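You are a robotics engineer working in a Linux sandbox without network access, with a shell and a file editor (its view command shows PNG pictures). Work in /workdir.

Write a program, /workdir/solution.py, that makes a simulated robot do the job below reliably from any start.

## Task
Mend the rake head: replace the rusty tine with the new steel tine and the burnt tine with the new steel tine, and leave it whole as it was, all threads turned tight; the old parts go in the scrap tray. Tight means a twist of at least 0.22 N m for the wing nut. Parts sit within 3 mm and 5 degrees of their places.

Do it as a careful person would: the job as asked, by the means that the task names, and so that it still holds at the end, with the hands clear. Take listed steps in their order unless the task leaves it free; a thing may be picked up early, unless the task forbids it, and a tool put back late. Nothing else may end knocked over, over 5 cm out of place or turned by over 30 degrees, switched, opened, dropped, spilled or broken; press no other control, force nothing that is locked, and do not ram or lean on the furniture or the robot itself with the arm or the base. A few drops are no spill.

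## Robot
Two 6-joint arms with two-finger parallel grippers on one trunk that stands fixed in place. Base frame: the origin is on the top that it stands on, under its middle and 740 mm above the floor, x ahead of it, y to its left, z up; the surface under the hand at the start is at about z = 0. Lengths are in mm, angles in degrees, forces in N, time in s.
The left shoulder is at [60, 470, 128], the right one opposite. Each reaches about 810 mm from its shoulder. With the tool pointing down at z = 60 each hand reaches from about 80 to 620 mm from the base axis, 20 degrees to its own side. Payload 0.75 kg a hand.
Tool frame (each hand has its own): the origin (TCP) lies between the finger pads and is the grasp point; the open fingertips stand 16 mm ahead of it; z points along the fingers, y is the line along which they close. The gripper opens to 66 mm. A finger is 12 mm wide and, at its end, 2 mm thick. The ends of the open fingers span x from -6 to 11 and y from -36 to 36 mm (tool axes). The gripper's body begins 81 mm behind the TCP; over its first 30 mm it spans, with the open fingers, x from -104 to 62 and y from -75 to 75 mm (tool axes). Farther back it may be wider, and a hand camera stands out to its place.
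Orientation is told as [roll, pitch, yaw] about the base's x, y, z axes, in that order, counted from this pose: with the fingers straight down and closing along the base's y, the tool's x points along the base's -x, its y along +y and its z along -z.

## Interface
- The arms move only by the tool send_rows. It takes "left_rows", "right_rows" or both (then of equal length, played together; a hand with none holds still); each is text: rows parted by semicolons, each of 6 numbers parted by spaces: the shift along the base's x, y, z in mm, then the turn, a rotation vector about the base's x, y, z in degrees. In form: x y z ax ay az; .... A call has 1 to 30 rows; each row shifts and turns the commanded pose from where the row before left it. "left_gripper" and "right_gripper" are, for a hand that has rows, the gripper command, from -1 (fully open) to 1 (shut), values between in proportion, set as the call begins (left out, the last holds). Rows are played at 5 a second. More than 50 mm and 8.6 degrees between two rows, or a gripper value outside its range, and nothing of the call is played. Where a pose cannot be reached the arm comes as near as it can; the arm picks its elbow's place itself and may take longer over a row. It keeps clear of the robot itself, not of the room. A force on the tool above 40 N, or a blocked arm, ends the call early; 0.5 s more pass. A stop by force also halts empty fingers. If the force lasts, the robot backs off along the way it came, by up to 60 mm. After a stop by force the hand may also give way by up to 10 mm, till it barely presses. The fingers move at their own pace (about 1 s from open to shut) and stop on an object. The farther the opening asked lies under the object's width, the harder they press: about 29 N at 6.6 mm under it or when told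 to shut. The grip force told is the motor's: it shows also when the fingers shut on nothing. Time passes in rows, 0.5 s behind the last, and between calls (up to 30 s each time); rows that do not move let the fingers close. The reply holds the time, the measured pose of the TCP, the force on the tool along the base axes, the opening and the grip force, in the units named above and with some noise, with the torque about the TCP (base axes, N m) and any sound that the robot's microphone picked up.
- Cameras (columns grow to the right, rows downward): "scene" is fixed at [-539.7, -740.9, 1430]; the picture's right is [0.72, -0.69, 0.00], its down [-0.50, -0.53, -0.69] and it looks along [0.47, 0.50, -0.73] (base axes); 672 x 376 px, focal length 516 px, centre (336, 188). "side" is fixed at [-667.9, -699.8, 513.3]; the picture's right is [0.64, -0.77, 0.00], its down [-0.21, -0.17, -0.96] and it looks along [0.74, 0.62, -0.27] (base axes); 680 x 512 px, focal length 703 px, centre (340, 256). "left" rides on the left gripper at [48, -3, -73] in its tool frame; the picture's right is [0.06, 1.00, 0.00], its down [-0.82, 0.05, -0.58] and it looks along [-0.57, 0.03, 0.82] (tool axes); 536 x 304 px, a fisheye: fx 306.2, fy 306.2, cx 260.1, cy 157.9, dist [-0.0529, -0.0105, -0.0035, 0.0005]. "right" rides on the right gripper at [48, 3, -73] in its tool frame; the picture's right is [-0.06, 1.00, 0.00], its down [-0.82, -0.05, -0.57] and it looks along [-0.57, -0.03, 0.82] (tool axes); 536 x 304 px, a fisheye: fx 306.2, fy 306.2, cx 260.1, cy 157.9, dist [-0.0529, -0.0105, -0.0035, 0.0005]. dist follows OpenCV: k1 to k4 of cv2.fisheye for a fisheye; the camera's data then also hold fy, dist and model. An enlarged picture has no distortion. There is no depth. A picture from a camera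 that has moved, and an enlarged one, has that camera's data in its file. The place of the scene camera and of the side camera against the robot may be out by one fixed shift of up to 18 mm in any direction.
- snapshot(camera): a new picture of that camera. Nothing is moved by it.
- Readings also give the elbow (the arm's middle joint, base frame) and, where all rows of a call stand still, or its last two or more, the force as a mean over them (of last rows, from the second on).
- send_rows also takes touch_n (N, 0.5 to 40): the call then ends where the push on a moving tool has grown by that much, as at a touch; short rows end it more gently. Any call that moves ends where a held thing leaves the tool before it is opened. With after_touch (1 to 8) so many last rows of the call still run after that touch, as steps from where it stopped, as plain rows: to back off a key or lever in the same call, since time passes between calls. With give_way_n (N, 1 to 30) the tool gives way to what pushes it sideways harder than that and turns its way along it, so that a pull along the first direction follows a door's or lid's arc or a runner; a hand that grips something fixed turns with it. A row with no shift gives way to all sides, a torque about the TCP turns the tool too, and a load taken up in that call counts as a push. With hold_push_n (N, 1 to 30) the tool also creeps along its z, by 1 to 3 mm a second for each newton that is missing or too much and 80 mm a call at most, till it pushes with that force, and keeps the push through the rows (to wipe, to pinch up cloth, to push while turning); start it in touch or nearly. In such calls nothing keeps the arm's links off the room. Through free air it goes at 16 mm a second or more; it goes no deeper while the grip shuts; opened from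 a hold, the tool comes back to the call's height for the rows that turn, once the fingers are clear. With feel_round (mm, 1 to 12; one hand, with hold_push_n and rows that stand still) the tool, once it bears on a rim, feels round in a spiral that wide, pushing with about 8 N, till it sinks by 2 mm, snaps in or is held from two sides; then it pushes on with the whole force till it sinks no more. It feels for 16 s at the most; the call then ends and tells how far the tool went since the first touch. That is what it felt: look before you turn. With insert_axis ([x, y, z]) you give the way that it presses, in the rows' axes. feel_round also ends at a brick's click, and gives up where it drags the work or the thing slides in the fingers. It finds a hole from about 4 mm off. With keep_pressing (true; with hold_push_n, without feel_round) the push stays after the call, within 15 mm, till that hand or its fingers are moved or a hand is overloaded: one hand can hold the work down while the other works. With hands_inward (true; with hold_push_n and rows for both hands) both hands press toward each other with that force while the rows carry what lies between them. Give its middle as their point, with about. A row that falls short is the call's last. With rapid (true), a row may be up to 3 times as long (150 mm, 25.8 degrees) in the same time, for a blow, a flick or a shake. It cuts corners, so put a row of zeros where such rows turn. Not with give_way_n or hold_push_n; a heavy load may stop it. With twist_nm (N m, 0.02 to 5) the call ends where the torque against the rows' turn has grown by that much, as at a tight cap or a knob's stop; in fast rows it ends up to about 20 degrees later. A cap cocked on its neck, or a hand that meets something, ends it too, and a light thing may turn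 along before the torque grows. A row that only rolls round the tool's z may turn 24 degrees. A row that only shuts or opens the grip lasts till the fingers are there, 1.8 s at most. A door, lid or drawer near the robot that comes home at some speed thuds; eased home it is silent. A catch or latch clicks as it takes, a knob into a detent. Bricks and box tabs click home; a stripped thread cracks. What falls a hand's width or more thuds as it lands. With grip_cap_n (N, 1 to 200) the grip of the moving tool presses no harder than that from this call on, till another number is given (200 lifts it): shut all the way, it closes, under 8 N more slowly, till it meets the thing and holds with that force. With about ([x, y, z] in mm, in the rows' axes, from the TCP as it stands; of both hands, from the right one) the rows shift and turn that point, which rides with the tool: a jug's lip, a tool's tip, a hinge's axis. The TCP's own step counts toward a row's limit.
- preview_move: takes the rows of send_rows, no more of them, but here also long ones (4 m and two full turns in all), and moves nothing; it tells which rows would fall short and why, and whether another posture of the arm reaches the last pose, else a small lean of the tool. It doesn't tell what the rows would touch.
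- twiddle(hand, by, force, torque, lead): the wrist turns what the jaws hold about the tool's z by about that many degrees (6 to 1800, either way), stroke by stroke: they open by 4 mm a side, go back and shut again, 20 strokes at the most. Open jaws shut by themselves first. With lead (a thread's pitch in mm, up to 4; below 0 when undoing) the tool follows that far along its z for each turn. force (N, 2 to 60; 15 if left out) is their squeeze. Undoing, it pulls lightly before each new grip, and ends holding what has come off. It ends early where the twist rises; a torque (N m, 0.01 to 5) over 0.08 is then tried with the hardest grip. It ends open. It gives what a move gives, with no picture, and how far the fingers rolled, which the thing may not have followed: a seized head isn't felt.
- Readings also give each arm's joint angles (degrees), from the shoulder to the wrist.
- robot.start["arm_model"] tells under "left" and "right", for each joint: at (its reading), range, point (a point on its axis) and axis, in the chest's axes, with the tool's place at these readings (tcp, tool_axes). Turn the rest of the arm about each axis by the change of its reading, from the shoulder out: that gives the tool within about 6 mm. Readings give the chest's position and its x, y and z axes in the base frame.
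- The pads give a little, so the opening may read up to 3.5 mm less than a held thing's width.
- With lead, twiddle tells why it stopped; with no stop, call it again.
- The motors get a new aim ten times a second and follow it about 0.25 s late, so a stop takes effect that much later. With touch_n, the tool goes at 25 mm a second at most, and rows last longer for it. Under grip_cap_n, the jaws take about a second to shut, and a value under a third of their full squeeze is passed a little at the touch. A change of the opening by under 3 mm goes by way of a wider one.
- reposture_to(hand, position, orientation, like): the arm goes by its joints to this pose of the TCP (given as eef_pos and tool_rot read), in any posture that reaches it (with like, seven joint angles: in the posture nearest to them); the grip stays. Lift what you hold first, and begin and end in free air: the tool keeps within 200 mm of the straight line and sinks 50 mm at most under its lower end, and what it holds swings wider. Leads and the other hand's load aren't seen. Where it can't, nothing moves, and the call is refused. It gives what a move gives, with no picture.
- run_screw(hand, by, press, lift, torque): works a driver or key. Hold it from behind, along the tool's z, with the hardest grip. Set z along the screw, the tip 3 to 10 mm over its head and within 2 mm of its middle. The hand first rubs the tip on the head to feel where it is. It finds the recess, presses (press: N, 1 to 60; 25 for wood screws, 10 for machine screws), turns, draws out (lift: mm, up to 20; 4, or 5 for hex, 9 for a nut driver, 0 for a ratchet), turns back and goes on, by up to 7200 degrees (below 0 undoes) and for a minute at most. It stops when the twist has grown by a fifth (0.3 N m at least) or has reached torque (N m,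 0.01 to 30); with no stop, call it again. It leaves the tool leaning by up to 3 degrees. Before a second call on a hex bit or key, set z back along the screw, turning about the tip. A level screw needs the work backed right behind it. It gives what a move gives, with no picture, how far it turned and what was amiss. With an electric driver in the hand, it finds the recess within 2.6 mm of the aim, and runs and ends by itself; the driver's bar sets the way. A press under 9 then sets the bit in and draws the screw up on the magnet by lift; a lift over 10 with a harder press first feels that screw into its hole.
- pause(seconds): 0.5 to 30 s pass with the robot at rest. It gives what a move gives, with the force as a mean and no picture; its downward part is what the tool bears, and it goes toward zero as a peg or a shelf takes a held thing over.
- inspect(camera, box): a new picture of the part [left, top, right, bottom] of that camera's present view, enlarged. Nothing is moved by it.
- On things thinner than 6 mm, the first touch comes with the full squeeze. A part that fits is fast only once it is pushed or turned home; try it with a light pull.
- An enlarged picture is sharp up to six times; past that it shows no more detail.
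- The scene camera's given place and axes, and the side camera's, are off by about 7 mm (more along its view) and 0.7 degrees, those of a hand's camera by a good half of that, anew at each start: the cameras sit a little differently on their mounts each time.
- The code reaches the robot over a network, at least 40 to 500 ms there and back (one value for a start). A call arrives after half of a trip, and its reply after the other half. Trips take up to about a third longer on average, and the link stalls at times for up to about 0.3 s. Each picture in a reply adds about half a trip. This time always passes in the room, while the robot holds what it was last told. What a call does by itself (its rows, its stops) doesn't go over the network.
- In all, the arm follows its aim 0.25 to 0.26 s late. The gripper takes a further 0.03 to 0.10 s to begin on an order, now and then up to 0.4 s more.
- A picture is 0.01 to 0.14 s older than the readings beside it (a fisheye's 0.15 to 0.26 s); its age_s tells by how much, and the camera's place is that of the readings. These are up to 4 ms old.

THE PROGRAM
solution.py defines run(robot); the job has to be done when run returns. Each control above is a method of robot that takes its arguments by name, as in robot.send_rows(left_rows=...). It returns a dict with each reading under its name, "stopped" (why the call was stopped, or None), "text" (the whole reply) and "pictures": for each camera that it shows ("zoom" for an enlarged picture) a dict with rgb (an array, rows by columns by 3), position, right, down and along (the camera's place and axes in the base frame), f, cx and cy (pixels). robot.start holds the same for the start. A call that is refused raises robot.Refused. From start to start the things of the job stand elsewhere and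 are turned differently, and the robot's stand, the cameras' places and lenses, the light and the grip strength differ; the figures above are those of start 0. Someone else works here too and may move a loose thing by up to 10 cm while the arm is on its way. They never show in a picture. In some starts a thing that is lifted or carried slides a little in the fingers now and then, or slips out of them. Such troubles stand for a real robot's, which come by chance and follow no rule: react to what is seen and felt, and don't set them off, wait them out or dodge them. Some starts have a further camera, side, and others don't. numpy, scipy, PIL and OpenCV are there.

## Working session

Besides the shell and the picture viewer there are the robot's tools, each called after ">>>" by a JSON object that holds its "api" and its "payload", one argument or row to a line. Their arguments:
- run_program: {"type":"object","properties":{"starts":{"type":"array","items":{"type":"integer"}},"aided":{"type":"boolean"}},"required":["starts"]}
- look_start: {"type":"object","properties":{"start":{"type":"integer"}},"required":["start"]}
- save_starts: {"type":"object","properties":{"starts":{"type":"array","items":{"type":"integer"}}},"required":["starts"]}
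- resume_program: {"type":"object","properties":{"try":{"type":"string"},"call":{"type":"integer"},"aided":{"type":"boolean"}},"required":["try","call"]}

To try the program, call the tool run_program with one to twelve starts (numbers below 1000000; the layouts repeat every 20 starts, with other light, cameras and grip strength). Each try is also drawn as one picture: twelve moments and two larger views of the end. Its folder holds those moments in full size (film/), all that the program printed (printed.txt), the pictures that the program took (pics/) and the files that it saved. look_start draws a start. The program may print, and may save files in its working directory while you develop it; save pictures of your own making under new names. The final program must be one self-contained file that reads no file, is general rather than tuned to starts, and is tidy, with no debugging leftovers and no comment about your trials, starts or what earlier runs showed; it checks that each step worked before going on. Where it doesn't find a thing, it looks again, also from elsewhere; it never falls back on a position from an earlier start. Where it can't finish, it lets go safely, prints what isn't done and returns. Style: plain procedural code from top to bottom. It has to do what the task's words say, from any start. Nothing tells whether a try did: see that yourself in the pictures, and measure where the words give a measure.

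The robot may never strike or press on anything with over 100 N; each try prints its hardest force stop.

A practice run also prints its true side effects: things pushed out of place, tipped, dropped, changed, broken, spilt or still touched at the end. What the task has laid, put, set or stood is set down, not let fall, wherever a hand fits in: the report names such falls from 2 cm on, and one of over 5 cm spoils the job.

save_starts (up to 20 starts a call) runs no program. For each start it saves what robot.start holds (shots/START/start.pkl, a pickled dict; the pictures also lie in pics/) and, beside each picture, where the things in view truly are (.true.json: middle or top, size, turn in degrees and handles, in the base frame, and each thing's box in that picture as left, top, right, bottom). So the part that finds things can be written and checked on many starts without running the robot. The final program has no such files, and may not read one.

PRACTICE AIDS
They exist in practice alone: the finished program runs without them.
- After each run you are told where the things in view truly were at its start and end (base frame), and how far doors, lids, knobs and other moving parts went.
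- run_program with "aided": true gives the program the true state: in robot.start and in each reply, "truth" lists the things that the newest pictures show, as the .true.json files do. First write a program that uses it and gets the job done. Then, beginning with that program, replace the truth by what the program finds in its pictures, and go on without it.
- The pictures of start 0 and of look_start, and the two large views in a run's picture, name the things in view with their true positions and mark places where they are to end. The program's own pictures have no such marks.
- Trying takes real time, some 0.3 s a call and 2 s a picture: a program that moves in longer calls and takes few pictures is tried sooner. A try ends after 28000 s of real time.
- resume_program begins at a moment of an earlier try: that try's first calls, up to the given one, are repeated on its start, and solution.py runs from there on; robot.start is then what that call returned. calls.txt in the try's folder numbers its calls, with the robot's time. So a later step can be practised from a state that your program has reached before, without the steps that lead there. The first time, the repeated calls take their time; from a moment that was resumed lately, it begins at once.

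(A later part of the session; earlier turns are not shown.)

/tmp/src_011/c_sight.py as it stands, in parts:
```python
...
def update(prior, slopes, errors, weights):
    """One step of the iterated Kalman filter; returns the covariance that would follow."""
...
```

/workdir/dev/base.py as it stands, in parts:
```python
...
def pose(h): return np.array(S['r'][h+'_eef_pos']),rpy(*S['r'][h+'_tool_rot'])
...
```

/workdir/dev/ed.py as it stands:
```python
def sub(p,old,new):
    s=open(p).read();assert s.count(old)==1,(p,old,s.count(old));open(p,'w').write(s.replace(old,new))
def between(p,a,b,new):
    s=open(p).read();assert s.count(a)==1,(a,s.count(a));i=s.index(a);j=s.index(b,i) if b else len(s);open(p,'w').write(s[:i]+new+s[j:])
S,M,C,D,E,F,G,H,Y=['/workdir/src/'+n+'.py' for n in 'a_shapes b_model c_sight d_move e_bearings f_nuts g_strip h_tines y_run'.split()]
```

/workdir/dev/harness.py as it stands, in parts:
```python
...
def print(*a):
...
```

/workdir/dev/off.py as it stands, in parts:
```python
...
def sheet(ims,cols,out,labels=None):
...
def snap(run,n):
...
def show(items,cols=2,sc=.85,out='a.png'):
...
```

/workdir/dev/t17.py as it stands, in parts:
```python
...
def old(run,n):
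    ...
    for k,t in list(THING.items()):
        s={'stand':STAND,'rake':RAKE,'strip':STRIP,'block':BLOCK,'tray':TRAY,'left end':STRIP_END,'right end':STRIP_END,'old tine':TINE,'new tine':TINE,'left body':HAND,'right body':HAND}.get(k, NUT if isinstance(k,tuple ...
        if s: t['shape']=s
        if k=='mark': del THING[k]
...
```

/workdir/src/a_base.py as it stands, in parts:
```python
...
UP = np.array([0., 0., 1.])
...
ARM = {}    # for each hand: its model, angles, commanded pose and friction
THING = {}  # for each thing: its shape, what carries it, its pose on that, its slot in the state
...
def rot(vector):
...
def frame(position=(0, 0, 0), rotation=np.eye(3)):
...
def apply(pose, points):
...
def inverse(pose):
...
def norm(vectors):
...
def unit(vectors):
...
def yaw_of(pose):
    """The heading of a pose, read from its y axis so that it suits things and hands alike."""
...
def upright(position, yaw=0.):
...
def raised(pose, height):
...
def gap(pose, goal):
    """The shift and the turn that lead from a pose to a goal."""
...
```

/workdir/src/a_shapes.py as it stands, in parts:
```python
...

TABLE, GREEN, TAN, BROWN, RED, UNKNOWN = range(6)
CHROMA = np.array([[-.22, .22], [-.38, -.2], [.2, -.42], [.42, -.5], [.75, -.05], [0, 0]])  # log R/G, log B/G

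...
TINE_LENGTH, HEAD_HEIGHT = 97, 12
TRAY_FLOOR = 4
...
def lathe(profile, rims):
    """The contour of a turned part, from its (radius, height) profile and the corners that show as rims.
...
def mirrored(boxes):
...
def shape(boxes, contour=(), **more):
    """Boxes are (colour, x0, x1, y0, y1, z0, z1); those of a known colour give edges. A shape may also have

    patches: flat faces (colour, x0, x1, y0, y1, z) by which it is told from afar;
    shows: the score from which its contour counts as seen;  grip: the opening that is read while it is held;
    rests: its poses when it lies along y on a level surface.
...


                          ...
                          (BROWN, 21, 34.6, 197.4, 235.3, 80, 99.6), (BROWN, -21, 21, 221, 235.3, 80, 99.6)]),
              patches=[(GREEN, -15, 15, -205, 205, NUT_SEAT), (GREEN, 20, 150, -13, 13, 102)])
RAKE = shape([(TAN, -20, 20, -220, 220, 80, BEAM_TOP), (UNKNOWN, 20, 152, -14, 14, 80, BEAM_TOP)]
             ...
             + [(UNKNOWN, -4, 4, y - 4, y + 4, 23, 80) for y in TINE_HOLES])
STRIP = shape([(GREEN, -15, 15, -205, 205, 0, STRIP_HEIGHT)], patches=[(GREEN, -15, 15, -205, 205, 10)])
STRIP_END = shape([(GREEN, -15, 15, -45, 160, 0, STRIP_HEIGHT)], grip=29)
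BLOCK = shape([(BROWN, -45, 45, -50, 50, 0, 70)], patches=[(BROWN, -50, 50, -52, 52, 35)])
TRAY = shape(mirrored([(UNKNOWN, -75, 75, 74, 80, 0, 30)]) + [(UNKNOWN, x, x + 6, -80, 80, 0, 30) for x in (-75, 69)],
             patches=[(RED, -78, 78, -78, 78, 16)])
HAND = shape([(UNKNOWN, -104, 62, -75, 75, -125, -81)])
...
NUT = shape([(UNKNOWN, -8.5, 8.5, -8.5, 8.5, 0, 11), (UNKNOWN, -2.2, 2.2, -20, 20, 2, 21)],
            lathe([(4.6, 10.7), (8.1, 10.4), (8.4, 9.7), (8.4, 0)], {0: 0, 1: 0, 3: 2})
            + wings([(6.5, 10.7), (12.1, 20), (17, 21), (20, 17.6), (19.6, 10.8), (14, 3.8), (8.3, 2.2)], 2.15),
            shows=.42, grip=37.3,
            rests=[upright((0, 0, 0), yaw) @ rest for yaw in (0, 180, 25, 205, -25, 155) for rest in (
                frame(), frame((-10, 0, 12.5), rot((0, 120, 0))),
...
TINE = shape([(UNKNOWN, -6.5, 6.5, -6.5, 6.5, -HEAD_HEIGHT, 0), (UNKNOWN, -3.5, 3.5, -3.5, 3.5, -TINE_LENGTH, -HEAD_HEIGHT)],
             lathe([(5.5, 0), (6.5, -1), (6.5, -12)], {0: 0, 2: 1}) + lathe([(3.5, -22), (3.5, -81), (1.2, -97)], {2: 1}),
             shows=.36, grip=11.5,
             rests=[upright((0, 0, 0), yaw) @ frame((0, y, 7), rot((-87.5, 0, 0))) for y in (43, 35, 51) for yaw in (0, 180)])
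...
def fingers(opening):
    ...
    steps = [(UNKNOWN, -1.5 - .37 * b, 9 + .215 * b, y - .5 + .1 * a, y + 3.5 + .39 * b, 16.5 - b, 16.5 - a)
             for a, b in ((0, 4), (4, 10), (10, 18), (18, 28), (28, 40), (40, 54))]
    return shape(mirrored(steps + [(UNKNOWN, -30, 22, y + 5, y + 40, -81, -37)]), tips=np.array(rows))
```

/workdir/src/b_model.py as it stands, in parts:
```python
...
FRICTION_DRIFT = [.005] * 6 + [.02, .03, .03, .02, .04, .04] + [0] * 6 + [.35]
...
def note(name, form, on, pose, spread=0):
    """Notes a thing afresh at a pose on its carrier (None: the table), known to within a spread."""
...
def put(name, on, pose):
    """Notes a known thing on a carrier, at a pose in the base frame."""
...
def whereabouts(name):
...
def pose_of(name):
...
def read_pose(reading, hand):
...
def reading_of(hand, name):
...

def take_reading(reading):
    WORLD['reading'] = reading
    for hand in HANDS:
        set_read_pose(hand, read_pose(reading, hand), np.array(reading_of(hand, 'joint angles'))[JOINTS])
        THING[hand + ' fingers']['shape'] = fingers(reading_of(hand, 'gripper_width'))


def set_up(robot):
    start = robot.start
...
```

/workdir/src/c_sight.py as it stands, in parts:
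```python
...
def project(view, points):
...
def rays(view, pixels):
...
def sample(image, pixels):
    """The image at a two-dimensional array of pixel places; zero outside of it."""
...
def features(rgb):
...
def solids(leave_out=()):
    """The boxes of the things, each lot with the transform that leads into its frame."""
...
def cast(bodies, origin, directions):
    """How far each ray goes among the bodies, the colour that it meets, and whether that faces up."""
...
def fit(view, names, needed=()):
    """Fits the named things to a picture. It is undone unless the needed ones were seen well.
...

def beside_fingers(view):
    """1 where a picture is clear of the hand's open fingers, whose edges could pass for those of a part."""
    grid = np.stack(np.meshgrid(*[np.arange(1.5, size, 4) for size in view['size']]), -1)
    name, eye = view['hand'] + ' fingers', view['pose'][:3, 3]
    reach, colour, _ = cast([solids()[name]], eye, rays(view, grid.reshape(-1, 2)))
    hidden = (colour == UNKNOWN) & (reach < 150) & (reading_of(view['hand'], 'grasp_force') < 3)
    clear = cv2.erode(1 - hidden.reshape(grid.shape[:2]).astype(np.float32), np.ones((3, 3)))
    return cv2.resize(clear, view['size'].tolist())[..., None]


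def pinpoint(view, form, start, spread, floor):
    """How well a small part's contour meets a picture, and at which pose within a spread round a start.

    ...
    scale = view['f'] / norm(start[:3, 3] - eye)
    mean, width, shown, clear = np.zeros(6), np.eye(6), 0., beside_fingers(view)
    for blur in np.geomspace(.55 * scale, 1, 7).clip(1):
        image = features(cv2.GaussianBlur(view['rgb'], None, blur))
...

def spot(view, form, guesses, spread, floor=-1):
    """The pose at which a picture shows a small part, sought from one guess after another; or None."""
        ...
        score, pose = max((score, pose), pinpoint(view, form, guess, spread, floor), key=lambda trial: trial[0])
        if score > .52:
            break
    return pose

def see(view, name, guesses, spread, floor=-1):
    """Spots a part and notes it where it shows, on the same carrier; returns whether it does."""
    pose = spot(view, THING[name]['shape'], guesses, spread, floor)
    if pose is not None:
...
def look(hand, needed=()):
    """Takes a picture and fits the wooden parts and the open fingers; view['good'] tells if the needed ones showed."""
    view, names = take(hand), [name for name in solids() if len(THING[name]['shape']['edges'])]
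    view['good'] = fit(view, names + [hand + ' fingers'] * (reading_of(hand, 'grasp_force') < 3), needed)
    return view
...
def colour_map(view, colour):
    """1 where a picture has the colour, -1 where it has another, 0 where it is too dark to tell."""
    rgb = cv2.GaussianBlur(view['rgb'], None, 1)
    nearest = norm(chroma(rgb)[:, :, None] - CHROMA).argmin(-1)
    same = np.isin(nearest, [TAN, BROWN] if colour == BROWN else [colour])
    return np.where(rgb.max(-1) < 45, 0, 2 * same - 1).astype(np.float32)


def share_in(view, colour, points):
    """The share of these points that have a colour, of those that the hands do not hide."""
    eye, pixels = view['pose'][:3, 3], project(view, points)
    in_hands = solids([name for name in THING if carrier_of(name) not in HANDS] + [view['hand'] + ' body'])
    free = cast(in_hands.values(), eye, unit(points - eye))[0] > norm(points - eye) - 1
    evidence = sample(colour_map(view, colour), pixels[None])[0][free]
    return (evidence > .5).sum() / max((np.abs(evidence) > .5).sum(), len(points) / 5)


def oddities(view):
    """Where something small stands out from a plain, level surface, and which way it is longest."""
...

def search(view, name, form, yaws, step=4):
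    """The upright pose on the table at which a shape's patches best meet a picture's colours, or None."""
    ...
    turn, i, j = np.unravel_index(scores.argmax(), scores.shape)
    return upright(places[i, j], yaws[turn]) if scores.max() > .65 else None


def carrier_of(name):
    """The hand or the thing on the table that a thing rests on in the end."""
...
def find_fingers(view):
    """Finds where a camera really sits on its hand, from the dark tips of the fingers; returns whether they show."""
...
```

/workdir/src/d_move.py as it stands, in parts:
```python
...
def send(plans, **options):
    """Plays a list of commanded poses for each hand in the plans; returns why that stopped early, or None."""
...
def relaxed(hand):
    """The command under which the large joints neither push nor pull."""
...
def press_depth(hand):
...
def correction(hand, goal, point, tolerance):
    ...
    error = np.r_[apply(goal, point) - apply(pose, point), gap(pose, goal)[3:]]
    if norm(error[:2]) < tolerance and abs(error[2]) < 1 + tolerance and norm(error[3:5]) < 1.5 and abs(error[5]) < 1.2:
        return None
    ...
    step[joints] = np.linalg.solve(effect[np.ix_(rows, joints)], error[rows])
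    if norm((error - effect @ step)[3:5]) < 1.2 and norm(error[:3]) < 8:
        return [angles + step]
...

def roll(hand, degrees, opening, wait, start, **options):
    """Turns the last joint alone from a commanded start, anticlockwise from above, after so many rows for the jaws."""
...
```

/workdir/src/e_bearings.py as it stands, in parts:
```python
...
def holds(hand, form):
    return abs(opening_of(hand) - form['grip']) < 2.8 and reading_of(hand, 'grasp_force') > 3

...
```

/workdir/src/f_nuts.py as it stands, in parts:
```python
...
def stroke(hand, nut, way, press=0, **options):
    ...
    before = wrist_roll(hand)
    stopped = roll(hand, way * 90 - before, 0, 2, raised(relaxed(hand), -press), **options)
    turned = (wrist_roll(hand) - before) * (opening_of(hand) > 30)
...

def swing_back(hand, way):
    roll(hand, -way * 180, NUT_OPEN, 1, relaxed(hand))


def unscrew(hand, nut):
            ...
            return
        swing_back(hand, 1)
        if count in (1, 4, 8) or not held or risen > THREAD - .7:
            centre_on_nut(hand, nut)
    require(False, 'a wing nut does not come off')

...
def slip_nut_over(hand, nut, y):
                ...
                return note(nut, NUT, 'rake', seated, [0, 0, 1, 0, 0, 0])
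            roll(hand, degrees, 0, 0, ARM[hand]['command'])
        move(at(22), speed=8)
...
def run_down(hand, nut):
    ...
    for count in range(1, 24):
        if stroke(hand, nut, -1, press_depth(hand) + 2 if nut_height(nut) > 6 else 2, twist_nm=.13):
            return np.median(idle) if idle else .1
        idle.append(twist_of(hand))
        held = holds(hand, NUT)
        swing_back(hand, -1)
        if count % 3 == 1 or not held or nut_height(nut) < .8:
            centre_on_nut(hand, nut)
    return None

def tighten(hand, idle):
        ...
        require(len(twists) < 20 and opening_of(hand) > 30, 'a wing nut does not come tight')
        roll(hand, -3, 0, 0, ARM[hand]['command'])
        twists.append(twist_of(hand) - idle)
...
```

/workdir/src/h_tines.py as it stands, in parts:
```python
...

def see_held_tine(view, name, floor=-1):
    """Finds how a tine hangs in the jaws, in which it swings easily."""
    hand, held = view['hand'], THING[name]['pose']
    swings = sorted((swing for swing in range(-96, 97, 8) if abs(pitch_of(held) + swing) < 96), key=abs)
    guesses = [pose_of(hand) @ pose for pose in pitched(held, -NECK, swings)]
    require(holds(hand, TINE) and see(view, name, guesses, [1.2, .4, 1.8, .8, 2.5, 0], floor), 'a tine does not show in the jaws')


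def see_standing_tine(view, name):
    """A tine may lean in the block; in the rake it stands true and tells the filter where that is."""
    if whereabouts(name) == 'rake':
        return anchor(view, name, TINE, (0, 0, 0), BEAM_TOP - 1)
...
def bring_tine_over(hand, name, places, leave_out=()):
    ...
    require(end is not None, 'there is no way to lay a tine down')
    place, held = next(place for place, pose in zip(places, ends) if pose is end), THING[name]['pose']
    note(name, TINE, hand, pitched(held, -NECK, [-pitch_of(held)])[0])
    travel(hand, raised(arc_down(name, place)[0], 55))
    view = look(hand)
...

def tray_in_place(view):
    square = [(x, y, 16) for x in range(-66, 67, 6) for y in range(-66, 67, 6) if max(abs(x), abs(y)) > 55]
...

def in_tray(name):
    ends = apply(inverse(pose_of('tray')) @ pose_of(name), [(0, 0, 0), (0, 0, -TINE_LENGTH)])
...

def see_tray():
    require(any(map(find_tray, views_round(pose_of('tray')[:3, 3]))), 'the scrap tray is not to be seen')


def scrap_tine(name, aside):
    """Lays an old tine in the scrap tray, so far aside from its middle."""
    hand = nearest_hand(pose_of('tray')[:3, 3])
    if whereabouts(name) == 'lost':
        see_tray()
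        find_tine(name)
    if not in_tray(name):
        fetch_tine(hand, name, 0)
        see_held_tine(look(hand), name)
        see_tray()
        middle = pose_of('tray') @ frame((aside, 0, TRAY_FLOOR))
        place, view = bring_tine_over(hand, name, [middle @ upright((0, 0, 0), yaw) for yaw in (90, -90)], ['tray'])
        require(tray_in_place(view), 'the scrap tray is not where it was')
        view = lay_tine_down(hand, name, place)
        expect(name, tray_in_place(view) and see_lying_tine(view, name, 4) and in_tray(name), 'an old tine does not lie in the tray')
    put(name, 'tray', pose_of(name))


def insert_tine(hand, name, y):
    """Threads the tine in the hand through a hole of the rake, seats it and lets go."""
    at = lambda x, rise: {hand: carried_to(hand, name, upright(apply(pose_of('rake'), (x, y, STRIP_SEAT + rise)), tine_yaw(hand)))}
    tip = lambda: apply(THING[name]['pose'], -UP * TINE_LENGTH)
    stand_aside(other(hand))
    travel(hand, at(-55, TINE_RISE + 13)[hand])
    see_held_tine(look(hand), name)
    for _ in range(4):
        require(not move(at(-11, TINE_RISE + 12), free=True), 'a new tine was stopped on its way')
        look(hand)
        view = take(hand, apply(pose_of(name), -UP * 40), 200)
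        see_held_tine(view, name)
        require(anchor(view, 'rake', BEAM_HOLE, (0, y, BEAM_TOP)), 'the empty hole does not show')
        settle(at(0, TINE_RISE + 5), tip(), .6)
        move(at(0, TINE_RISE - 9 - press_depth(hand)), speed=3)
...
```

```bash
cd /workdir/dev; cat > t21.py <<'EOF'
from t17 import *
SH=shape([],lathe([(3.5, -16), (3.5, -81), (1.2, -97)], {2: 1}))
def ev(view,form,pose,blur=1):
    contour=form['contour'];eye=view['pose'][:3,3]
    image = features(cv2.GaussianBlur(view['rgb'], None, blur));slopes = [cv2.Sobel(image, -1, *way) * blur / 8 for way in ((1, 0), (0, 1))]
    points = apply(pose, contour[:, :3]);facing = (contour[:, 6:9] @ pose[:3, :3].T * unit(eye - points)).sum(1);pixels = project(view, points)
    tangent = project(view, points + contour[:, 3:6] @ pose[:3, :3].T / 2) - pixels
    keep = (facing > contour[:, 9]) & (facing < contour[:, 10])&(pixels > 2).all(1) & (pixels < view['size'] - 3).all(1)
    if keep.sum()<3: return 0,0
    weight, (tx, ty) = norm(tangent[keep]), unit(tangent[keep]).T[..., None]
    gx, gy = (sample(slope, pixels[keep][None]) for slope in slopes)
    st = (norm(gx * ty - gy * tx) - norm(gx * tx + gy * ty)).clip(0)
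    return (st/(st+.04)@weight/weight.sum())[0],keep.sum()
V=[('014_start40',238),('014_start40',244),('014_start47',254),('014_start51',231),('013_start31',269),('013_start31',275),('013_start31',334),('013_start31',307)]
ims=[]
for run,n in V[int(sys.argv[1])::2]:
    v=old(run,n) if '013' in run else snap(run,n);h=v['hand']
    name=[k for k in THING if 'tine' in str(k) and THING[k]['on']==h][0];held=THING[name]['pose'];held=pitched(held,-NECK,[-pitch_of(held)])[0]
    o=[]
    for p in pitched(held,-NECK,range(-24,97,8)):
        s,T=pinpoint(v,TINE,pose_of(h)@p,[1.2,.4,1.8,.8,2.5,0],-1);a,k=ev(v,SH,T);o.append('%.0f:%.2f/%d'%(pitch_of(inverse(pose_of(h))@T),a,k))
    print(run,n,' '.join(o))
    im=v['rgb'].clip(0,255).astype(np.uint8);ims.append(cv2.resize(im[:170,180:350] if v['dist'] is not None else im,(375,375),interpolation=cv2.INTER_CUBIC))
sheet(ims,4,'b%s.png'%sys.argv[1])
EOF
python3 t21.py 0 & python3 t21.py 1; wait; python3 -c "
import cv2,numpy as np
cv2.imwrite('../pics/a.png',np.vstack([cv2.imread('../pics/b%d.png'%k) for k in (0,1)]))"
```

```text
014_start40 244 -25:0.17/1546 -11:0.52/586 -3:0.48/407 6:0.53/272 10:0.59/228 16:0.64/191 22:0.76/135 26:0.76/115 33:0.69/96 39:0.62/64 60:0.67/19 68:0.68/18 73:0.67/18 80:0.68/17 87:0.68/17 92:0.67/17
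014_start51 231 -26:0.50/1210 -5:0.48/419 -0:0.66/335 0:0.66/331 0:0.66/329 1:0.66/328 13:0.30/191 27:0.32/92 38:0.15/73 48:0.25/35 60:0.30/21 67:0.27/20 75:0.28/18 83:0.29/18 93:0.30/19 101:0.24/28
013_start31 275 -28:0.29/1177 -18:0.24/711 2:0.52/368 5:0.53/324 5:0.53/322 5:0.53/315 12:0.36/228 31:0.19/66 37:0.17/53 43:0.13/44 60:0.48/33 69:0.71/14 81:0.74/13 86:0.75/13 89:0.76/13 92:0.77/13
013_start31 307 -23:0.30/1096 -8:0.52/448 -6:0.57/430 -1:0.69/311 1:0.70/291 1:0.69/291 15:0.37/183 26:0.22/93 40:0.24/56 44:0.22/53 55:0.23/43 60:0.22/40 73:0.17/34 76:0.17/34 85:0.18/33 93:0.17/33
014_start40 238 -21:0.30/999 -5:0.54/442 1:0.55/330 1:0.56/322 12:0.70/215 17:0.69/193 20:0.79/148 31:0.79/99 38:0.75/67 48:0.73/31 52:0.85/22 67:0.83/18 70:0.84/18 77:0.85/17 86:0.85/15 92:0.67/25
014_start47 254 -25:0.42/1216 -3:0.51/398 -0:0.54/313 6:0.58/256 12:0.61/211 17:0.64/187 28:0.75/116 31:0.75/98 36:0.75/81 48:0.72/44 51:0.73/40 67:0.60/25 70:0.60/25 86:0.61/23 89:0.61/23 98:0.40/39
013_start31 269 -26:0.13/1193 -16:0.28/685 2:0.46/355 3:0.53/335 3:0.53/334 3:0.53/333 23:0.16/131 29:0.24/108 42:0.16/52 48:0.17/45 57:0.13/21 64:0.10/16 69:0.11/15 83:0.03/14 96:0.35/28 101:0.32/28
013_start31 334 -28:0.22/1428 -11:0.35/478 -1:0.53/317 -0:0.52/294 0:0.52/292 3:0.36/275 24:0.14/156 29:0.19/96 37:0.18/71 45:0.11/59 56:0.11/50 63:0.12/42 73:0.13/40 82:0.12/40 86:0.13/38 96:0.15/40
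```

View /workdir/pics/a.png

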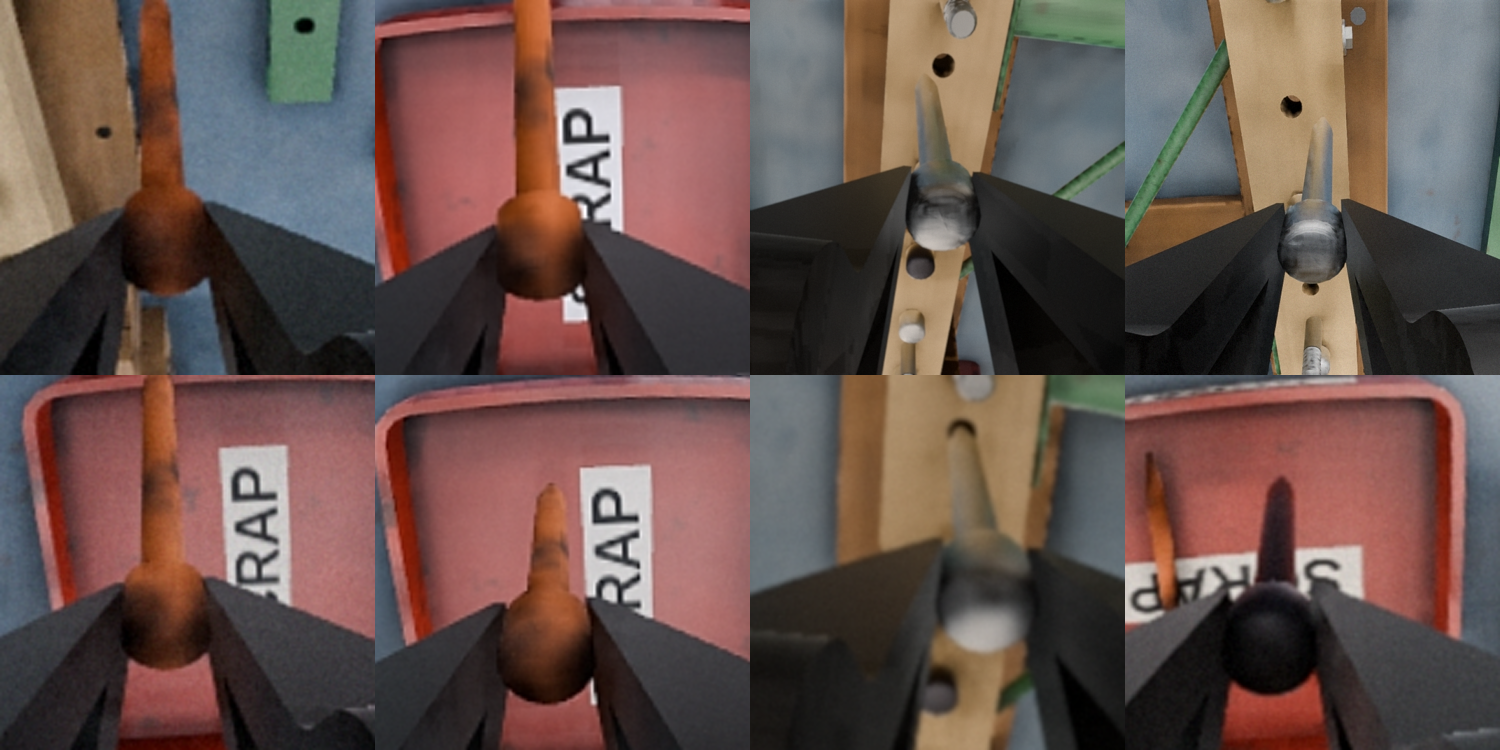

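```bash
cd /workdir/dev; cat > e10.py <<'EOF'
from ed import *
# finger mask for colours as well
between(C,'def beside_fingers(view):','def pinpoint(','''def beside_fingers(view):
    """1 where a picture is clear of the hand's own fingers, else 0."""
    grid = np.stack(np.meshgrid(*[np.arange(1.5, size, 4) for size in view['size']]), -1)
    reach, colour, _ = cast([solids()[view['hand'] + ' fingers']], view['pose'][:3, 3], rays(view, grid.reshape(-1, 2)))
    clear = ((colour != UNKNOWN) | (reach > 150)).reshape(grid.shape[:2]).astype(np.float32)
    return cv2.resize(cv2.erode(clear, np.ones((3, 3))), view['size'].tolist())


''')
sub(C,"    mean, width, shown, clear = np.zeros(6), np.eye(6), 0., beside_fingers(view)\n","    clear = 1 if gripping(view['hand']) else beside_fingers(view)[..., None]\n    mean, width, shown = np.zeros(6), np.eye(6), 0.\n")
sub(C,"* (reading_of(hand, 'grasp_force') < 3), needed)","* (not gripping(hand)), needed)")
sub(M,"def take_reading(reading):","def gripping(hand):\n    return reading_of(hand, 'grasp_force') > 3\n\n\ndef take_reading(reading):")
sub(E,"< 2.8 and reading_of(hand, 'grasp_force') > 3","< 2.8 and gripping(hand)")
sub(C,'''-1 where it has another, 0 where it is too dark to tell."""''','''-1 where it has another, 0 where it is too dark or the fingers hide it."""''')
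sub(C,"return np.where(rgb.max(-1) < 45, 0, 2 * same - 1).astype(np.float32)","return np.where(rgb.max(-1) < 45, 0, 2 * same - 1).astype(np.float32) * beside_fingers(view)")
between(C,'def share_in(','def oddities(','''def share_in(view, colour, points):
    """The share of these points that have a colour, of those that show."""
    evidence = sample(colour_map(view, colour), project(view, points)[None])
    return (evidence > .5).sum() / max((np.abs(evidence) > .5).sum(), len(points) / 5)


''')
sub(C,"def spot(view, form, guesses, spread, floor=-1):","def spot(view, form, guesses, spread, floor=-1, enough=.52):")
sub(C,"        if score > .52:\n","        if score > enough:\n")
sub(C,"def see(view, name, guesses, spread, floor=-1):","def see(view, name, guesses, spread, floor=-1, enough=.52):")
sub(C,"pose = spot(view, THING[name]['shape'], guesses, spread, floor)","pose = spot(view, THING[name]['shape'], guesses, spread, floor, enough)")
sub(S,"TRAY = shape(mirrored([(UNKNOWN, -75, 75, 74, 80, 0, 30)]) + [(UNKNOWN, x, x + 6, -80, 80, 0, 30) for x in (-75, 69)],\n             patches=[(RED, -78, 78, -78, 78, 16)])",
 "TRAY = shape(mirrored([(UNKNOWN, -73, 73, 73, 78, 0, 30)]) + [(UNKNOWN, x, x + 5, -78, 78, 0, 30) for x in (-73, 68)],\n             patches=[(RED, -76, 76, -80, 80, 16)])")
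# moving
sub(D,'''        take_reading(reading)
        for hand, part in parts.items():
            ARM[hand].update(command=read_pose(reading, hand) if reading['stopped'] else part[-1], eased=bool(reading['stopped']))
            ARM[hand]['friction_cov'] += np.diag(np.square(FRICTION_DRIFT)) * (100 if reading['stopped'] else 1)
        if reading['stopped']:
            return reading['stopped']
''','''        take_reading(reading)
        stopped = reading['stopped'] or ('out of reach' if 'out of reach' in reading['text'] else None)
        for hand, part in parts.items():
            ARM[hand].update(command=read_pose(reading, hand) if stopped else part[-1], eased=bool(stopped))
            ARM[hand]['friction_cov'] += np.diag(np.square(FRICTION_DRIFT)) * (100 if stopped else 1)
        if stopped:
            return stopped
''')
sub(D,"norm(error[3:5]) < 1.5 and abs(error[5]) < 1.2:","norm(error[3:5]) < 1 + tolerance and abs(error[5]) < max(1.2, 2 * tolerance):")
sub(D,"< 1.2 and norm(error[:3]) < 8:","< 1.2 and norm(error[:3]) < 8 and abs(error[5]) < 15:")
between(D,'def roll(',None,'''def roll(hand, degrees, opening, start=None, press=0, **options):
    """Sets the jaws, then turns the last joint alone, anticlockwise from above, while aiming so much lower."""
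    start, count = ARM[hand]['command'] if start is None else start, int(abs(degrees) / 23) + 1
    poses = [start @ frame(rotation=rot(-UP * degrees * f)) for f in np.arange(1, count + 1) / count]
    pressed = [raised(pose, -press) for pose in [start] * (start is not ARM[hand]['command']) + poses]
    return send({hand: [ARM[hand]['command']] + pressed + poses[-1:] * (press > 0)}, **jaws(opening, hand), **options)


''')
sub(F,"stopped = roll(hand, way * 90 - before, 0, 2, raised(relaxed(hand), -press), **options)","stopped = roll(hand, way * 90 - before, 0, relaxed(hand), press, **options)")
sub(F,'''def swing_back(hand, way):
    roll(hand, -way * 180, NUT_OPEN, 1, relaxed(hand))
''','''def swing_back(hand, nut, way, look_again):
    """Opens the jaws, turns them back by half a turn if the wrist allows that, and centres them on the nut anew."""
    roll(hand, -way * 180 * (way * wrist_roll(hand) > 20), NUT_OPEN)
    if look_again:
        centre_on_nut(hand, nut)
    else:
        settle({hand: nearest_nut_grasp(hand, nut)}, tolerance=1.8)
''')
sub(F,'''        swing_back(hand, 1)
        if count in (1, 4, 8) or not held or risen > THREAD - .7:
            centre_on_nut(hand, nut)
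''','''        swing_back(hand, nut, 1, count in (1, 4, 8) or not held or risen > THREAD - .7)
''')
sub(F,"roll(hand, degrees, 0, 0, ARM[hand]['command'])","roll(hand, degrees, 0)")
sub(F,"roll(hand, -3, 0, 0, ARM[hand]['command'])","roll(hand, -3, 0)")
sub(F,'''        if stroke(hand, nut, -1, press_depth(hand) + 2 if nut_height(nut) > 6 else 2, twist_nm=.13):
            return np.median(idle) if idle else .1
        idle.append(twist_of(hand))
        held = holds(hand, NUT)
        swing_back(hand, -1)
        if count % 3 == 1 or not held or nut_height(nut) < .8:
            centre_on_nut(hand, nut)
''','''        stopped = stroke(hand, nut, -1, press_depth(hand) + 2 if nut_height(nut) > 6 else 2, twist_nm=.13)
        held = holds(hand, NUT)
        if stopped and held:
            return np.median(idle) if idle else .1
        idle.append(twist_of(hand))
        swing_back(hand, nut, -1, count % 3 == 1 or not held or nut_height(nut) < .8)
''')
# tines
between(H,'def see_held_tine(','def see_standing_tine(','''def see_held_tine(view, name, floor=-1):
    """Finds how a tine hangs in the jaws. A slant that takes its tip out of view cannot be seen, and is kept."""
    hand, before = view['hand'], THING[name]['pose']
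    guesses = [pose_of(hand) @ pose for pose in pitched(before, -NECK, np.arange(-16, 25, 8) - pitch_of(before))]
    require(holds(hand, TINE) and see(view, name, guesses, [1.2, .4, 1.8, .8, 2.5, 0], floor, 1), 'a tine does not show in the jaws')
    held = THING[name]['pose']
    if 20 < pitch_of(held) < pitch_of(before):
        THING[name]['pose'] = pitched(held, -NECK, [pitch_of(before) - pitch_of(held)])[0]


''')
sub(H,'''    place, held = next(place for place, pose in zip(places, ends) if pose is end), THING[name]['pose']
    note(name, TINE, hand, pitched(held, -NECK, [-pitch_of(held)])[0])
''','''    place = next(place for place, pose in zip(places, ends) if pose is end)
''')
between(H,'def tray_in_place(','def in_tray(','')
between(H,'def scrap_tine(','def insert_tine(','''def scrap_tine(name, aside):
    """Lays an old tine in the scrap tray, so far aside from its middle."""
    places = lambda: [pose_of('tray') @ upright((aside, 0, TRAY_FLOOR), yaw) for yaw in (90, -90)]
    see_tray()
    find_tine(name)
    if not in_tray(name):
        hand = nearest_hand(pose_of('tray')[:3, 3])
        fetch_tine(hand, name, 0)
        see_held_tine(look(hand), name)
        aim, view = bring_tine_over(hand, name, places(), ['tray'])
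        found, place = find_tray(view), min(places(), key=lambda place: norm(gap(aim, place)))
        require(found and norm(gap(aim, place)) < 20, 'the scrap tray is not where it was')
        view = lay_tine_down(hand, name, place)
        expect(name, find_tray(view) and see_lying_tine(view, name, 4) and in_tray(name), 'an old tine does not lie in the tray')
    put(name, 'tray', pose_of(name))


''')
EOF
python3 e10.py; cat > t22.py <<'EOF'
from t17 import *
ims=[]
for run,n in [('014_start40',240),('014_start40',242),('014_start40',244),('014_start40',252),('014_start47',254),('014_start51',231),('014_start51',229),('013_start31',243),('013_start31',245),('013_start31',253),('013_start31',307),('013_start31',315)]:
    v=old(run,n) if '013' in run else snap(run,n);THING['tray']['shape']=TRAY
    fit(v,['stand','rake']);r=find_tray(v);L=inverse(pose_of('stand'))@pose_of('tray');print(run,n,r,L[:2,3],round(yaw_of(L)))
    if n in (240,244): ims.append((v['rgb']*(.5+.5*beside_fingers(v)[...,None])+60*(1-beside_fingers(v)[...,None])*[0,1,0]).clip(0,255).astype(np.uint8))
sheet(ims,2,'a.png')
EOF
python3 t22.py; python3 t17.py | grep "on rake\|no)"; sed -n 1,40p t11.py | head -5; ls t*.py | xargs grep -l find_rake
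```

```text
014_start40 240 False [ -44.95 -369.82] -6
014_start40 242 False [ -44.8  -369.29] -6
014_start40 244 False [   3.7  -366.36] -1
014_start40 252 False [   6.84 -367.64] -1
014_start47 254 False [  -7.03 -365.96] 0
014_start51 231 False [   1.06 -366.46] 0
014_start51 229 True [   1.32 -366.73] 0
013_start31 243 True [ -18.39 -367.92] 1
013_start31 245 False [  -2.93 -368.04] 1
013_start31 253 False [  -2.23 -367.01] 1
013_start31 307 False [   2.01 -358.74] 1
013_start31 315 False [   2.23 -358.7 ] 1
 on rake 215 1.0 0.68
 on rake 217 1.0 0.6
 on rake 220 1.0 0.73
 on rake 221 1.0 0.59
 strip_on_rake (no) 0.0
 strip_on_rake (no) 0.0
 on rake 200 1.0 0.52
 on rake 202 1.0 0.62
 on rake 208 1.0 0.62
 on rake 209 1.0 0.62
from off import *
import re
for R in sys.argv[1:]:
    old={}
    for l in open(f'/workdir/runs/{R}/trace.txt'):
t19.py
t4.py
```

View /workdir/pics/a.png

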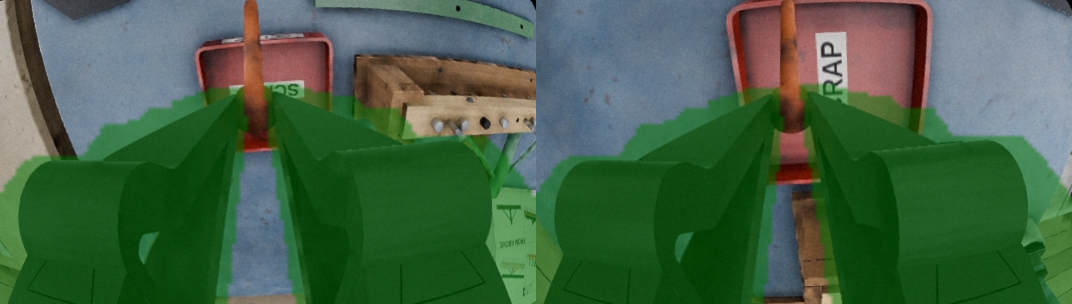

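```bash
cd /workdir/dev; cat > e11.py <<'EOF'
from ed import *
sub(S,"(28, 40), (40, 54))]","(28, 40), (40, 52), (52, 64))]")
sub(S,"(UNKNOWN, -30, 22, y + 5, y + 40, -81, -37)","(UNKNOWN, -30, 29, y + 2, y + 36, -81, -47)")
EOF
python3 e11.py; sed -i "s/t\['shape'\]=s$/t['shape']=s\n        if 'fingers' in k: t['shape']=fingers(reading_of(k.split()[0],'gripper_width'))/" t17.py
cat > t22.py <<'EOF'
from t17 import *
import off,inspect
src=open('/workdir/src/c_sight.py').read();src=src[src.index('def search('):src.index('def carrier_of')].replace("    return upright(places","    print('  score %.2f'%scores.max(),upright(places[i,j],yaws[turn])[:2,3],end=' ')\n    return upright(places");exec(src,off.__dict__)
ims=[]
for run,n in [('014_start40',240),('014_start40',242),('014_start40',244),('014_start40',252),('014_start47',254),('014_start51',231),('014_start51',229),('013_start31',243),('013_start31',245),('013_start31',253),('013_start31',307),('013_start31',315),('014_start40',9),('013_start31',256),('013_start31',331),('013_start31',202)]:
    v=old(run,n)
    fit(v,['stand','rake']);r=find_tray(v);print(run,n,r,(pose_of('stand')@frame((0,-365,0)))[:2,3])
    if n in (240,244,9,202): ims.append((v['rgb']*(.5+.5*beside_fingers(v)[...,None])+60*(1-beside_fingers(v)[...,None])*[0,1,0]).clip(0,255).astype(np.uint8))
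sheet(ims,2,'a.png')
EOF
python3 t22.py; cat t4.py
```

```text
  score 0.59 [ 320. -260.] 014_start40 240 False [ 316.72 -258.66]
  score 0.62 [ 316. -260.] 014_start40 242 False [ 316.69 -258.86]
  score 0.42 [ 320. -244.] 014_start40 244 False [ 316.28 -258.71]
  score 0.42 [ 312. -260.] 014_start40 252 False [ 317.1  -257.48]
  score 0.44 [ 304. -224.] 014_start47 254 False [ 307.03 -215.07]
  score 0.41 [ 260. -356.] 014_start51 231 False [ 258.95 -362.54]
  score 0.78 [ 260. -364.] 014_start51 229 True [ 258.61 -362.13]
  score 0.70 [ 240. -364.] 013_start31 243 True [ 258.42 -361.25]
  score 0.55 [ 268. -360.] 013_start31 245 False [ 258.54 -361.31]
  score 0.46 [ 288. -352.] 013_start31 253 False [ 258.25 -362.01]
  score 0.65 [ 264. -364.] 013_start31 307 False [ 257.81 -362.28]
  score 0.50 [ 288. -372.] 013_start31 315 False [ 257.7  -362.27]
  score 0.35 [396.  32.] 014_start40 9 False [ 314.51 -261.62]
  score 0.35 [376. 528.] 013_start31 256 False [ 258.41 -362.03]
  score 0.27 [336.  76.] 013_start31 331 False [ 257.49 -362.01]
  score 0.34 [132. -24.] 013_start31 202 False [ 258.47 -363.1 ]
from off import *
for st in range(20):
  s=begin(st);tr=json.load(open(f'../shots/{st}/pics/000_scene.true.json'));c=[t['centre'] for t in tr['things'] if t['name']=='keeper strip'][0];o=[st,c[:2]];t=time.time()
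  for h in HANDS:
    v=view_of(h,s['pictures'][h]);f=sight_fingers(v);r=find_rake(v);o+=[h,f,r]
    if r: o+=[round(v['share']['stand'],2).item(),round(v['share']['strip'],2).item()];find_others(v)
  print(*o,[(n,pose_of(n)[:2,3].round().tolist(),round(yaw_of(pose_of(n)))) for n in('stand','tray','block') if n in THING],round(time.time()-t))
```

View /workdir/pics/a.png

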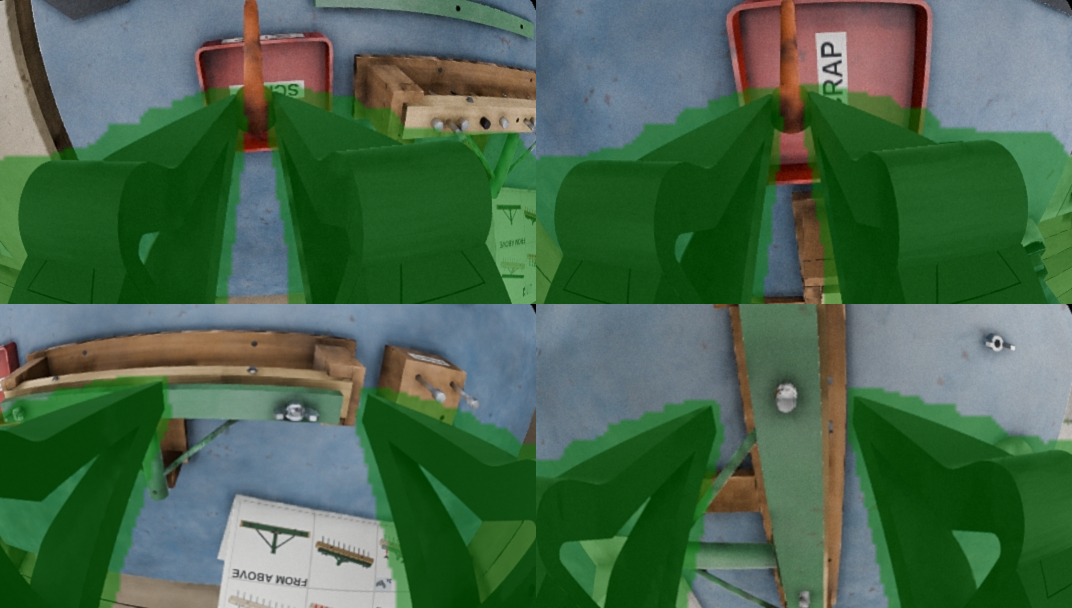

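```bash
cd /workdir/dev; cat > e12.py <<'EOF'
from ed import *
sub(C,"if scores.max() > .65 else None","if scores.max() > .5 else None")
between(H,'def in_tray(','def insert_tine(','''def see_tray():
    """Finds the tray anew; if it is not where it was thought to be, a second look from right above it follows."""
    for _ in range(2):
        before = pose_of('tray')[:3, 3]
        require(any(map(find_tray, views_round(before))), 'the scrap tray is not to be seen')
        if norm(pose_of('tray')[:3, 3] - before) < 15:
            break


def tray_in_place(view):
    rim = [(x, y, 16) for x in range(-64, 65, 4) for y in range(-68, 69, 4) if max(abs(x), abs(y) - 4) > 52]
    return share_in(view, RED, apply(pose_of('tray'), rim)) > .8


def in_tray(name):
    ends = apply(inverse(pose_of('tray')) @ pose_of(name), [(0, 0, 0), (0, 0, -TINE_LENGTH)])
    return whereabouts(name) in ('table', 'tray') and np.abs(ends[:, :2]).max() < 80 and ends[:, 2].max() < 30


def scrap_tine(name, aside):
    """Lays an old tine in the scrap tray, so far aside from its middle."""
    see_tray()
    find_tine(name)
    if not in_tray(name):
        hand = nearest_hand(pose_of('tray')[:3, 3])
        fetch_tine(hand, name, 0)
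        see_held_tine(look(hand), name)
        places = [pose_of('tray') @ upright((aside, 0, TRAY_FLOOR), yaw) for yaw in (90, -90)]
        place, view = bring_tine_over(hand, name, places, ['tray'])
        require(tray_in_place(view), 'the scrap tray is not where it was')
        view = lay_tine_down(hand, name, place)
        expect(name, tray_in_place(view) and see_lying_tine(view, name, 4) and in_tray(name), 'an old tine does not lie in the tray')
    put(name, 'tray', pose_of(name))


''')
EOF
python3 e12.py; cat > t23.py <<'EOF'
from t17 import *
import off,inspect
src=open('/workdir/src/c_sight.py').read();src=src[src.index('def search('):src.index('def carrier_of')].replace("    return upright(places","    print(name,'%.2f'%scores.max(),end=' ')\n    return upright(places");exec(src,off.__dict__)
if sys.argv[1]=='tray':
  for run,n in [('014_start40',244),('014_start47',254),('014_start51',231),('013_start31',245),('013_start31',253),('013_start31',307),('013_start31',315)]:
    v=old(run,n);fit(v,['stand','rake']);o=[]
    for d in [(0,0),(10,0),(-10,0),(0,10),(0,-10),(20,0),(-20,0),(0,20),(0,-20),(35,0),(-35,0),(0,35),(0,-35)]:
        rim = [(x, y, 16) for x in range(-64, 65, 4) for y in range(-68, 69, 4) if max(abs(x), abs(y) - 4) > 52]
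        o.append(share_in(v,RED,apply(pose_of('stand')@frame((d[0],d[1]-365,0)),rim)))
    print(run,n,np.array(o))
else:
  for r in sorted(glob.glob('../runs/01[234]*')):
    run=r[8:];ns=sorted(int(f[-8:-4]) for f in glob.glob(r+'/s0*.pkl'))[:2];print(run,end=': ')
    for n in ns:
        try: v=old(run,n)
        except Exception as e: continue
        f=find_fingers(v);k=f and find_rake(v);print(v['hand'],f,k,end=' ')
        if k: THING.pop('tray',0);THING.pop('block',0);find_others(v);print([x for x in ('tray','block') if x in THING],end=' | ')
    print()
EOF
python3 t23.py tray > /tmp/a.txt & python3 t23.py rake; wait; cat /tmp/a.txt
```

```text
012_start20: stand 1.05 left True True tray 0.35 block 0.65 ['block'] | stand 0.77 right True True tray 1.35 block 0.37 ['tray'] | 
012_start21: stand 0.97 left True True tray 0.33 block 1.15 ['block'] | stand 0.49 right True False 
012_start22: stand 0.91 left True True tray 0.35 block 0.67 ['block'] | stand 0.84 right True True tray 1.39 block 0.60 ['tray'] | 
012_start23: stand 1.19 left True True tray 0.35 block 0.90 ['block'] | stand 0.87 right True True tray 1.40 block 0.57 ['tray'] | 
012_start24: stand 0.80 left True True tray 0.33 block 1.04 ['block'] | stand 0.92 right True True tray 0.95 block 0.34 ['tray'] | 
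012_start25: stand 1.30 left True True tray 0.33 block 1.26 ['block'] | stand 0.80 right True True tray 0.95 block 0.52 ['tray', 'block'] | 
012_start26: stand 1.17 left True True tray 0.34 block 1.06 ['block'] | stand 0.98 right True True tray 1.15 block 0.46 ['tray'] | 
012_start27: stand 1.09 left True True tray 0.37 block 0.84 ['block'] | stand 0.61 right True True tray 1.27 block 0.35 ['tray'] | 
012_start28: stand 0.99 left True True tray 0.34 block 0.74 ['block'] | stand 0.70 right True True tray 1.41 block 0.59 ['tray'] | 
012_start29: stand 1.16 left True True tray 0.34 block 0.99 ['block'] | stand 0.70 right True True tray 1.39 block 0.61 ['tray'] | 
012_start31: stand 0.73 left True True tray 0.37 block 1.10 ['block'] | stand 1.08 right True True tray 1.12 block 0.51 ['tray', 'block'] | 
012_start34: stand 1.63 left True True tray 0.36 block 1.26 ['block'] | stand 0.74 right True True tray 0.98 block 0.36 ['tray'] | 
013_start20: stand 1.06 left True True tray 0.35 block 0.67 ['block'] | stand 0.78 right True True tray 1.35 block 0.37 ['tray'] | 
013_start24: stand 0.79 left True True tray 0.33 block 1.06 ['block'] | stand 0.92 right True True tray 0.95 block 0.34 ['tray'] | 
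013_start27: stand 1.09 left True True tray 0.36 block 0.85 ['block'] | stand 0.60 right True True tray 1.29 block 0.36 ['tray'] | 
013_start31: stand 0.73 left True True tray 0.36 block 1.08 ['block'] | stand 1.09 right True True tray 1.12 block 0.52 ['tray', 'block'] | 
014_start40: left False False stand 0.93 left True True tray 0.46 block 0.41 [] | 
014_start44: stand 0.77 left True True tray 0.33 block 1.07 ['block'] | stand 0.96 right True True tray 1.08 block 0.33 ['tray'] | 
014_start47: stand 1.25 left True True tray 0.41 block 1.07 ['block'] | stand 0.64 right True True tray 1.29 block 0.35 ['tray'] | 
014_start51: stand 1.01 left True True tray 0.34 block 1.18 ['block'] | stand 1.12 right True True tray 1.16 block 0.45 ['tray'] | 
014_start40 244 [0.74 0.78 0.78 0.85 0.84 0.61 0.44 0.85 0.91 0.51 0.29 0.59 0.86]
014_start47 254 [0.75 0.72 0.77 0.82 0.83 0.64 0.58 0.77 0.83 0.56 0.36 0.77 0.82]
014_start51 231 [0.78 0.77 0.8  0.91 0.81 0.63 0.62 0.8  0.77 0.46 0.33 0.56 0.77]
013_start31 245 [0.98 0.99 0.91 0.85 0.99 0.98 0.69 0.75 0.85 0.78 0.79 0.48 0.65]
013_start31 253 [0.99 0.82 0.99 0.99 1.   0.88 0.95 0.83 0.71 0.7  0.93 0.67 0.53]
013_start31 307 [0.96 0.97 0.84 0.94 0.95 0.98 0.58 0.9  0.76 0.78 0.79 0.66 0.61]
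013_start31 315 [0.99 0.84 0.99 0.95 1.   0.91 0.91 0.82 0.93 0.73 0.93 0.65 0.56]
```

```bash
cd /workdir/dev; cat > e13.py <<'EOF'
from ed import *
sub(S,"TABLE, GREEN, TAN, BROWN, RED, UNKNOWN = range(6)","TABLE, GREEN, TAN, BROWN, RED, PINK, UNKNOWN = range(7)")
sub(S,"[.75, -.05], [0, 0]])","[.75, -.05], [.36, 0], [0, 0]])")
sub(C,"same = np.isin(nearest, [TAN, BROWN] if colour == BROWN else [colour])","same = np.isin(nearest, {BROWN: [TAN, BROWN], RED: [RED, PINK]}.get(colour, colour))")
sub(C,"if scores.max() > .5 else None","if scores.max() > form['shows'] else None")
sub(S,"(GREEN, 20, 150, -13, 13, 102)])","(GREEN, 20, 150, -13, 13, 102)], shows=.45)")
sub(S,"patches=[(GREEN, -15, 15, -205, 205, 10)])","patches=[(GREEN, -15, 15, -205, 205, 10)], shows=.6)")
sub(S,"patches=[(BROWN, -50, 50, -52, 52, 35)])","patches=[(BROWN, -50, 50, -52, 52, 35)], shows=.64)")
sub(S,"patches=[(RED, -76, 76, -80, 80, 16)])","patches=[(RED, -76, 76, -80, 80, 16)], shows=.55)")
sub(S,"shows: the score from which its contour counts as seen;","shows: the score from which it counts as seen;")
EOF
python3 e13.py; sed -i "s/'left body':HAND/'trunk':TRUNK,'rusty tine':TINE,'burnt tine':TINE,'left body':HAND/" t17.py; python3 t23.py tray > /tmp/a.txt & python3 t23.py rake | grep -o "tray [0-9.]*" | cut -c6- | sort | tr '\n' ' '; wait; echo; cat /tmp/a.txt
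```

```text
0.31 0.33 0.33 0.33 0.33 0.33 0.34 0.34 0.34 0.35 0.35 0.35 0.35 0.36 0.37 0.41 0.42 0.42 0.48 0.52 0.99 1.05 1.14 1.15 1.16 1.16 1.17 1.19 1.20 1.30 1.32 1.32 1.40 1.41 1.41 1.42 1.43 1.44 1.48 
014_start40 244 [0.96 0.97 0.97 0.91 0.96 0.8  0.68 0.85 1.   0.68 0.51 0.7  0.94]
014_start47 254 [0.96 0.9  0.96 0.92 0.96 0.81 0.86 0.77 0.95 0.65 0.53 0.82 0.94]
014_start51 231 [1.   1.   1.   0.97 1.   0.84 0.89 0.85 0.92 0.71 0.51 0.74 0.89]
013_start31 245 [1.   1.   1.   0.86 1.   0.98 0.75 0.8  0.9  0.78 0.85 0.5  0.66]
013_start31 253 [1.   0.83 1.   0.99 1.   0.9  0.96 0.84 0.76 0.7  0.95 0.72 0.58]
013_start31 307 [1.   0.99 0.98 1.   0.98 0.98 0.66 0.98 0.79 0.78 0.88 0.7  0.66]
013_start31 315 [1.   0.85 1.   0.95 1.   0.92 0.91 0.89 0.99 0.73 0.94 0.65 0.59]
```

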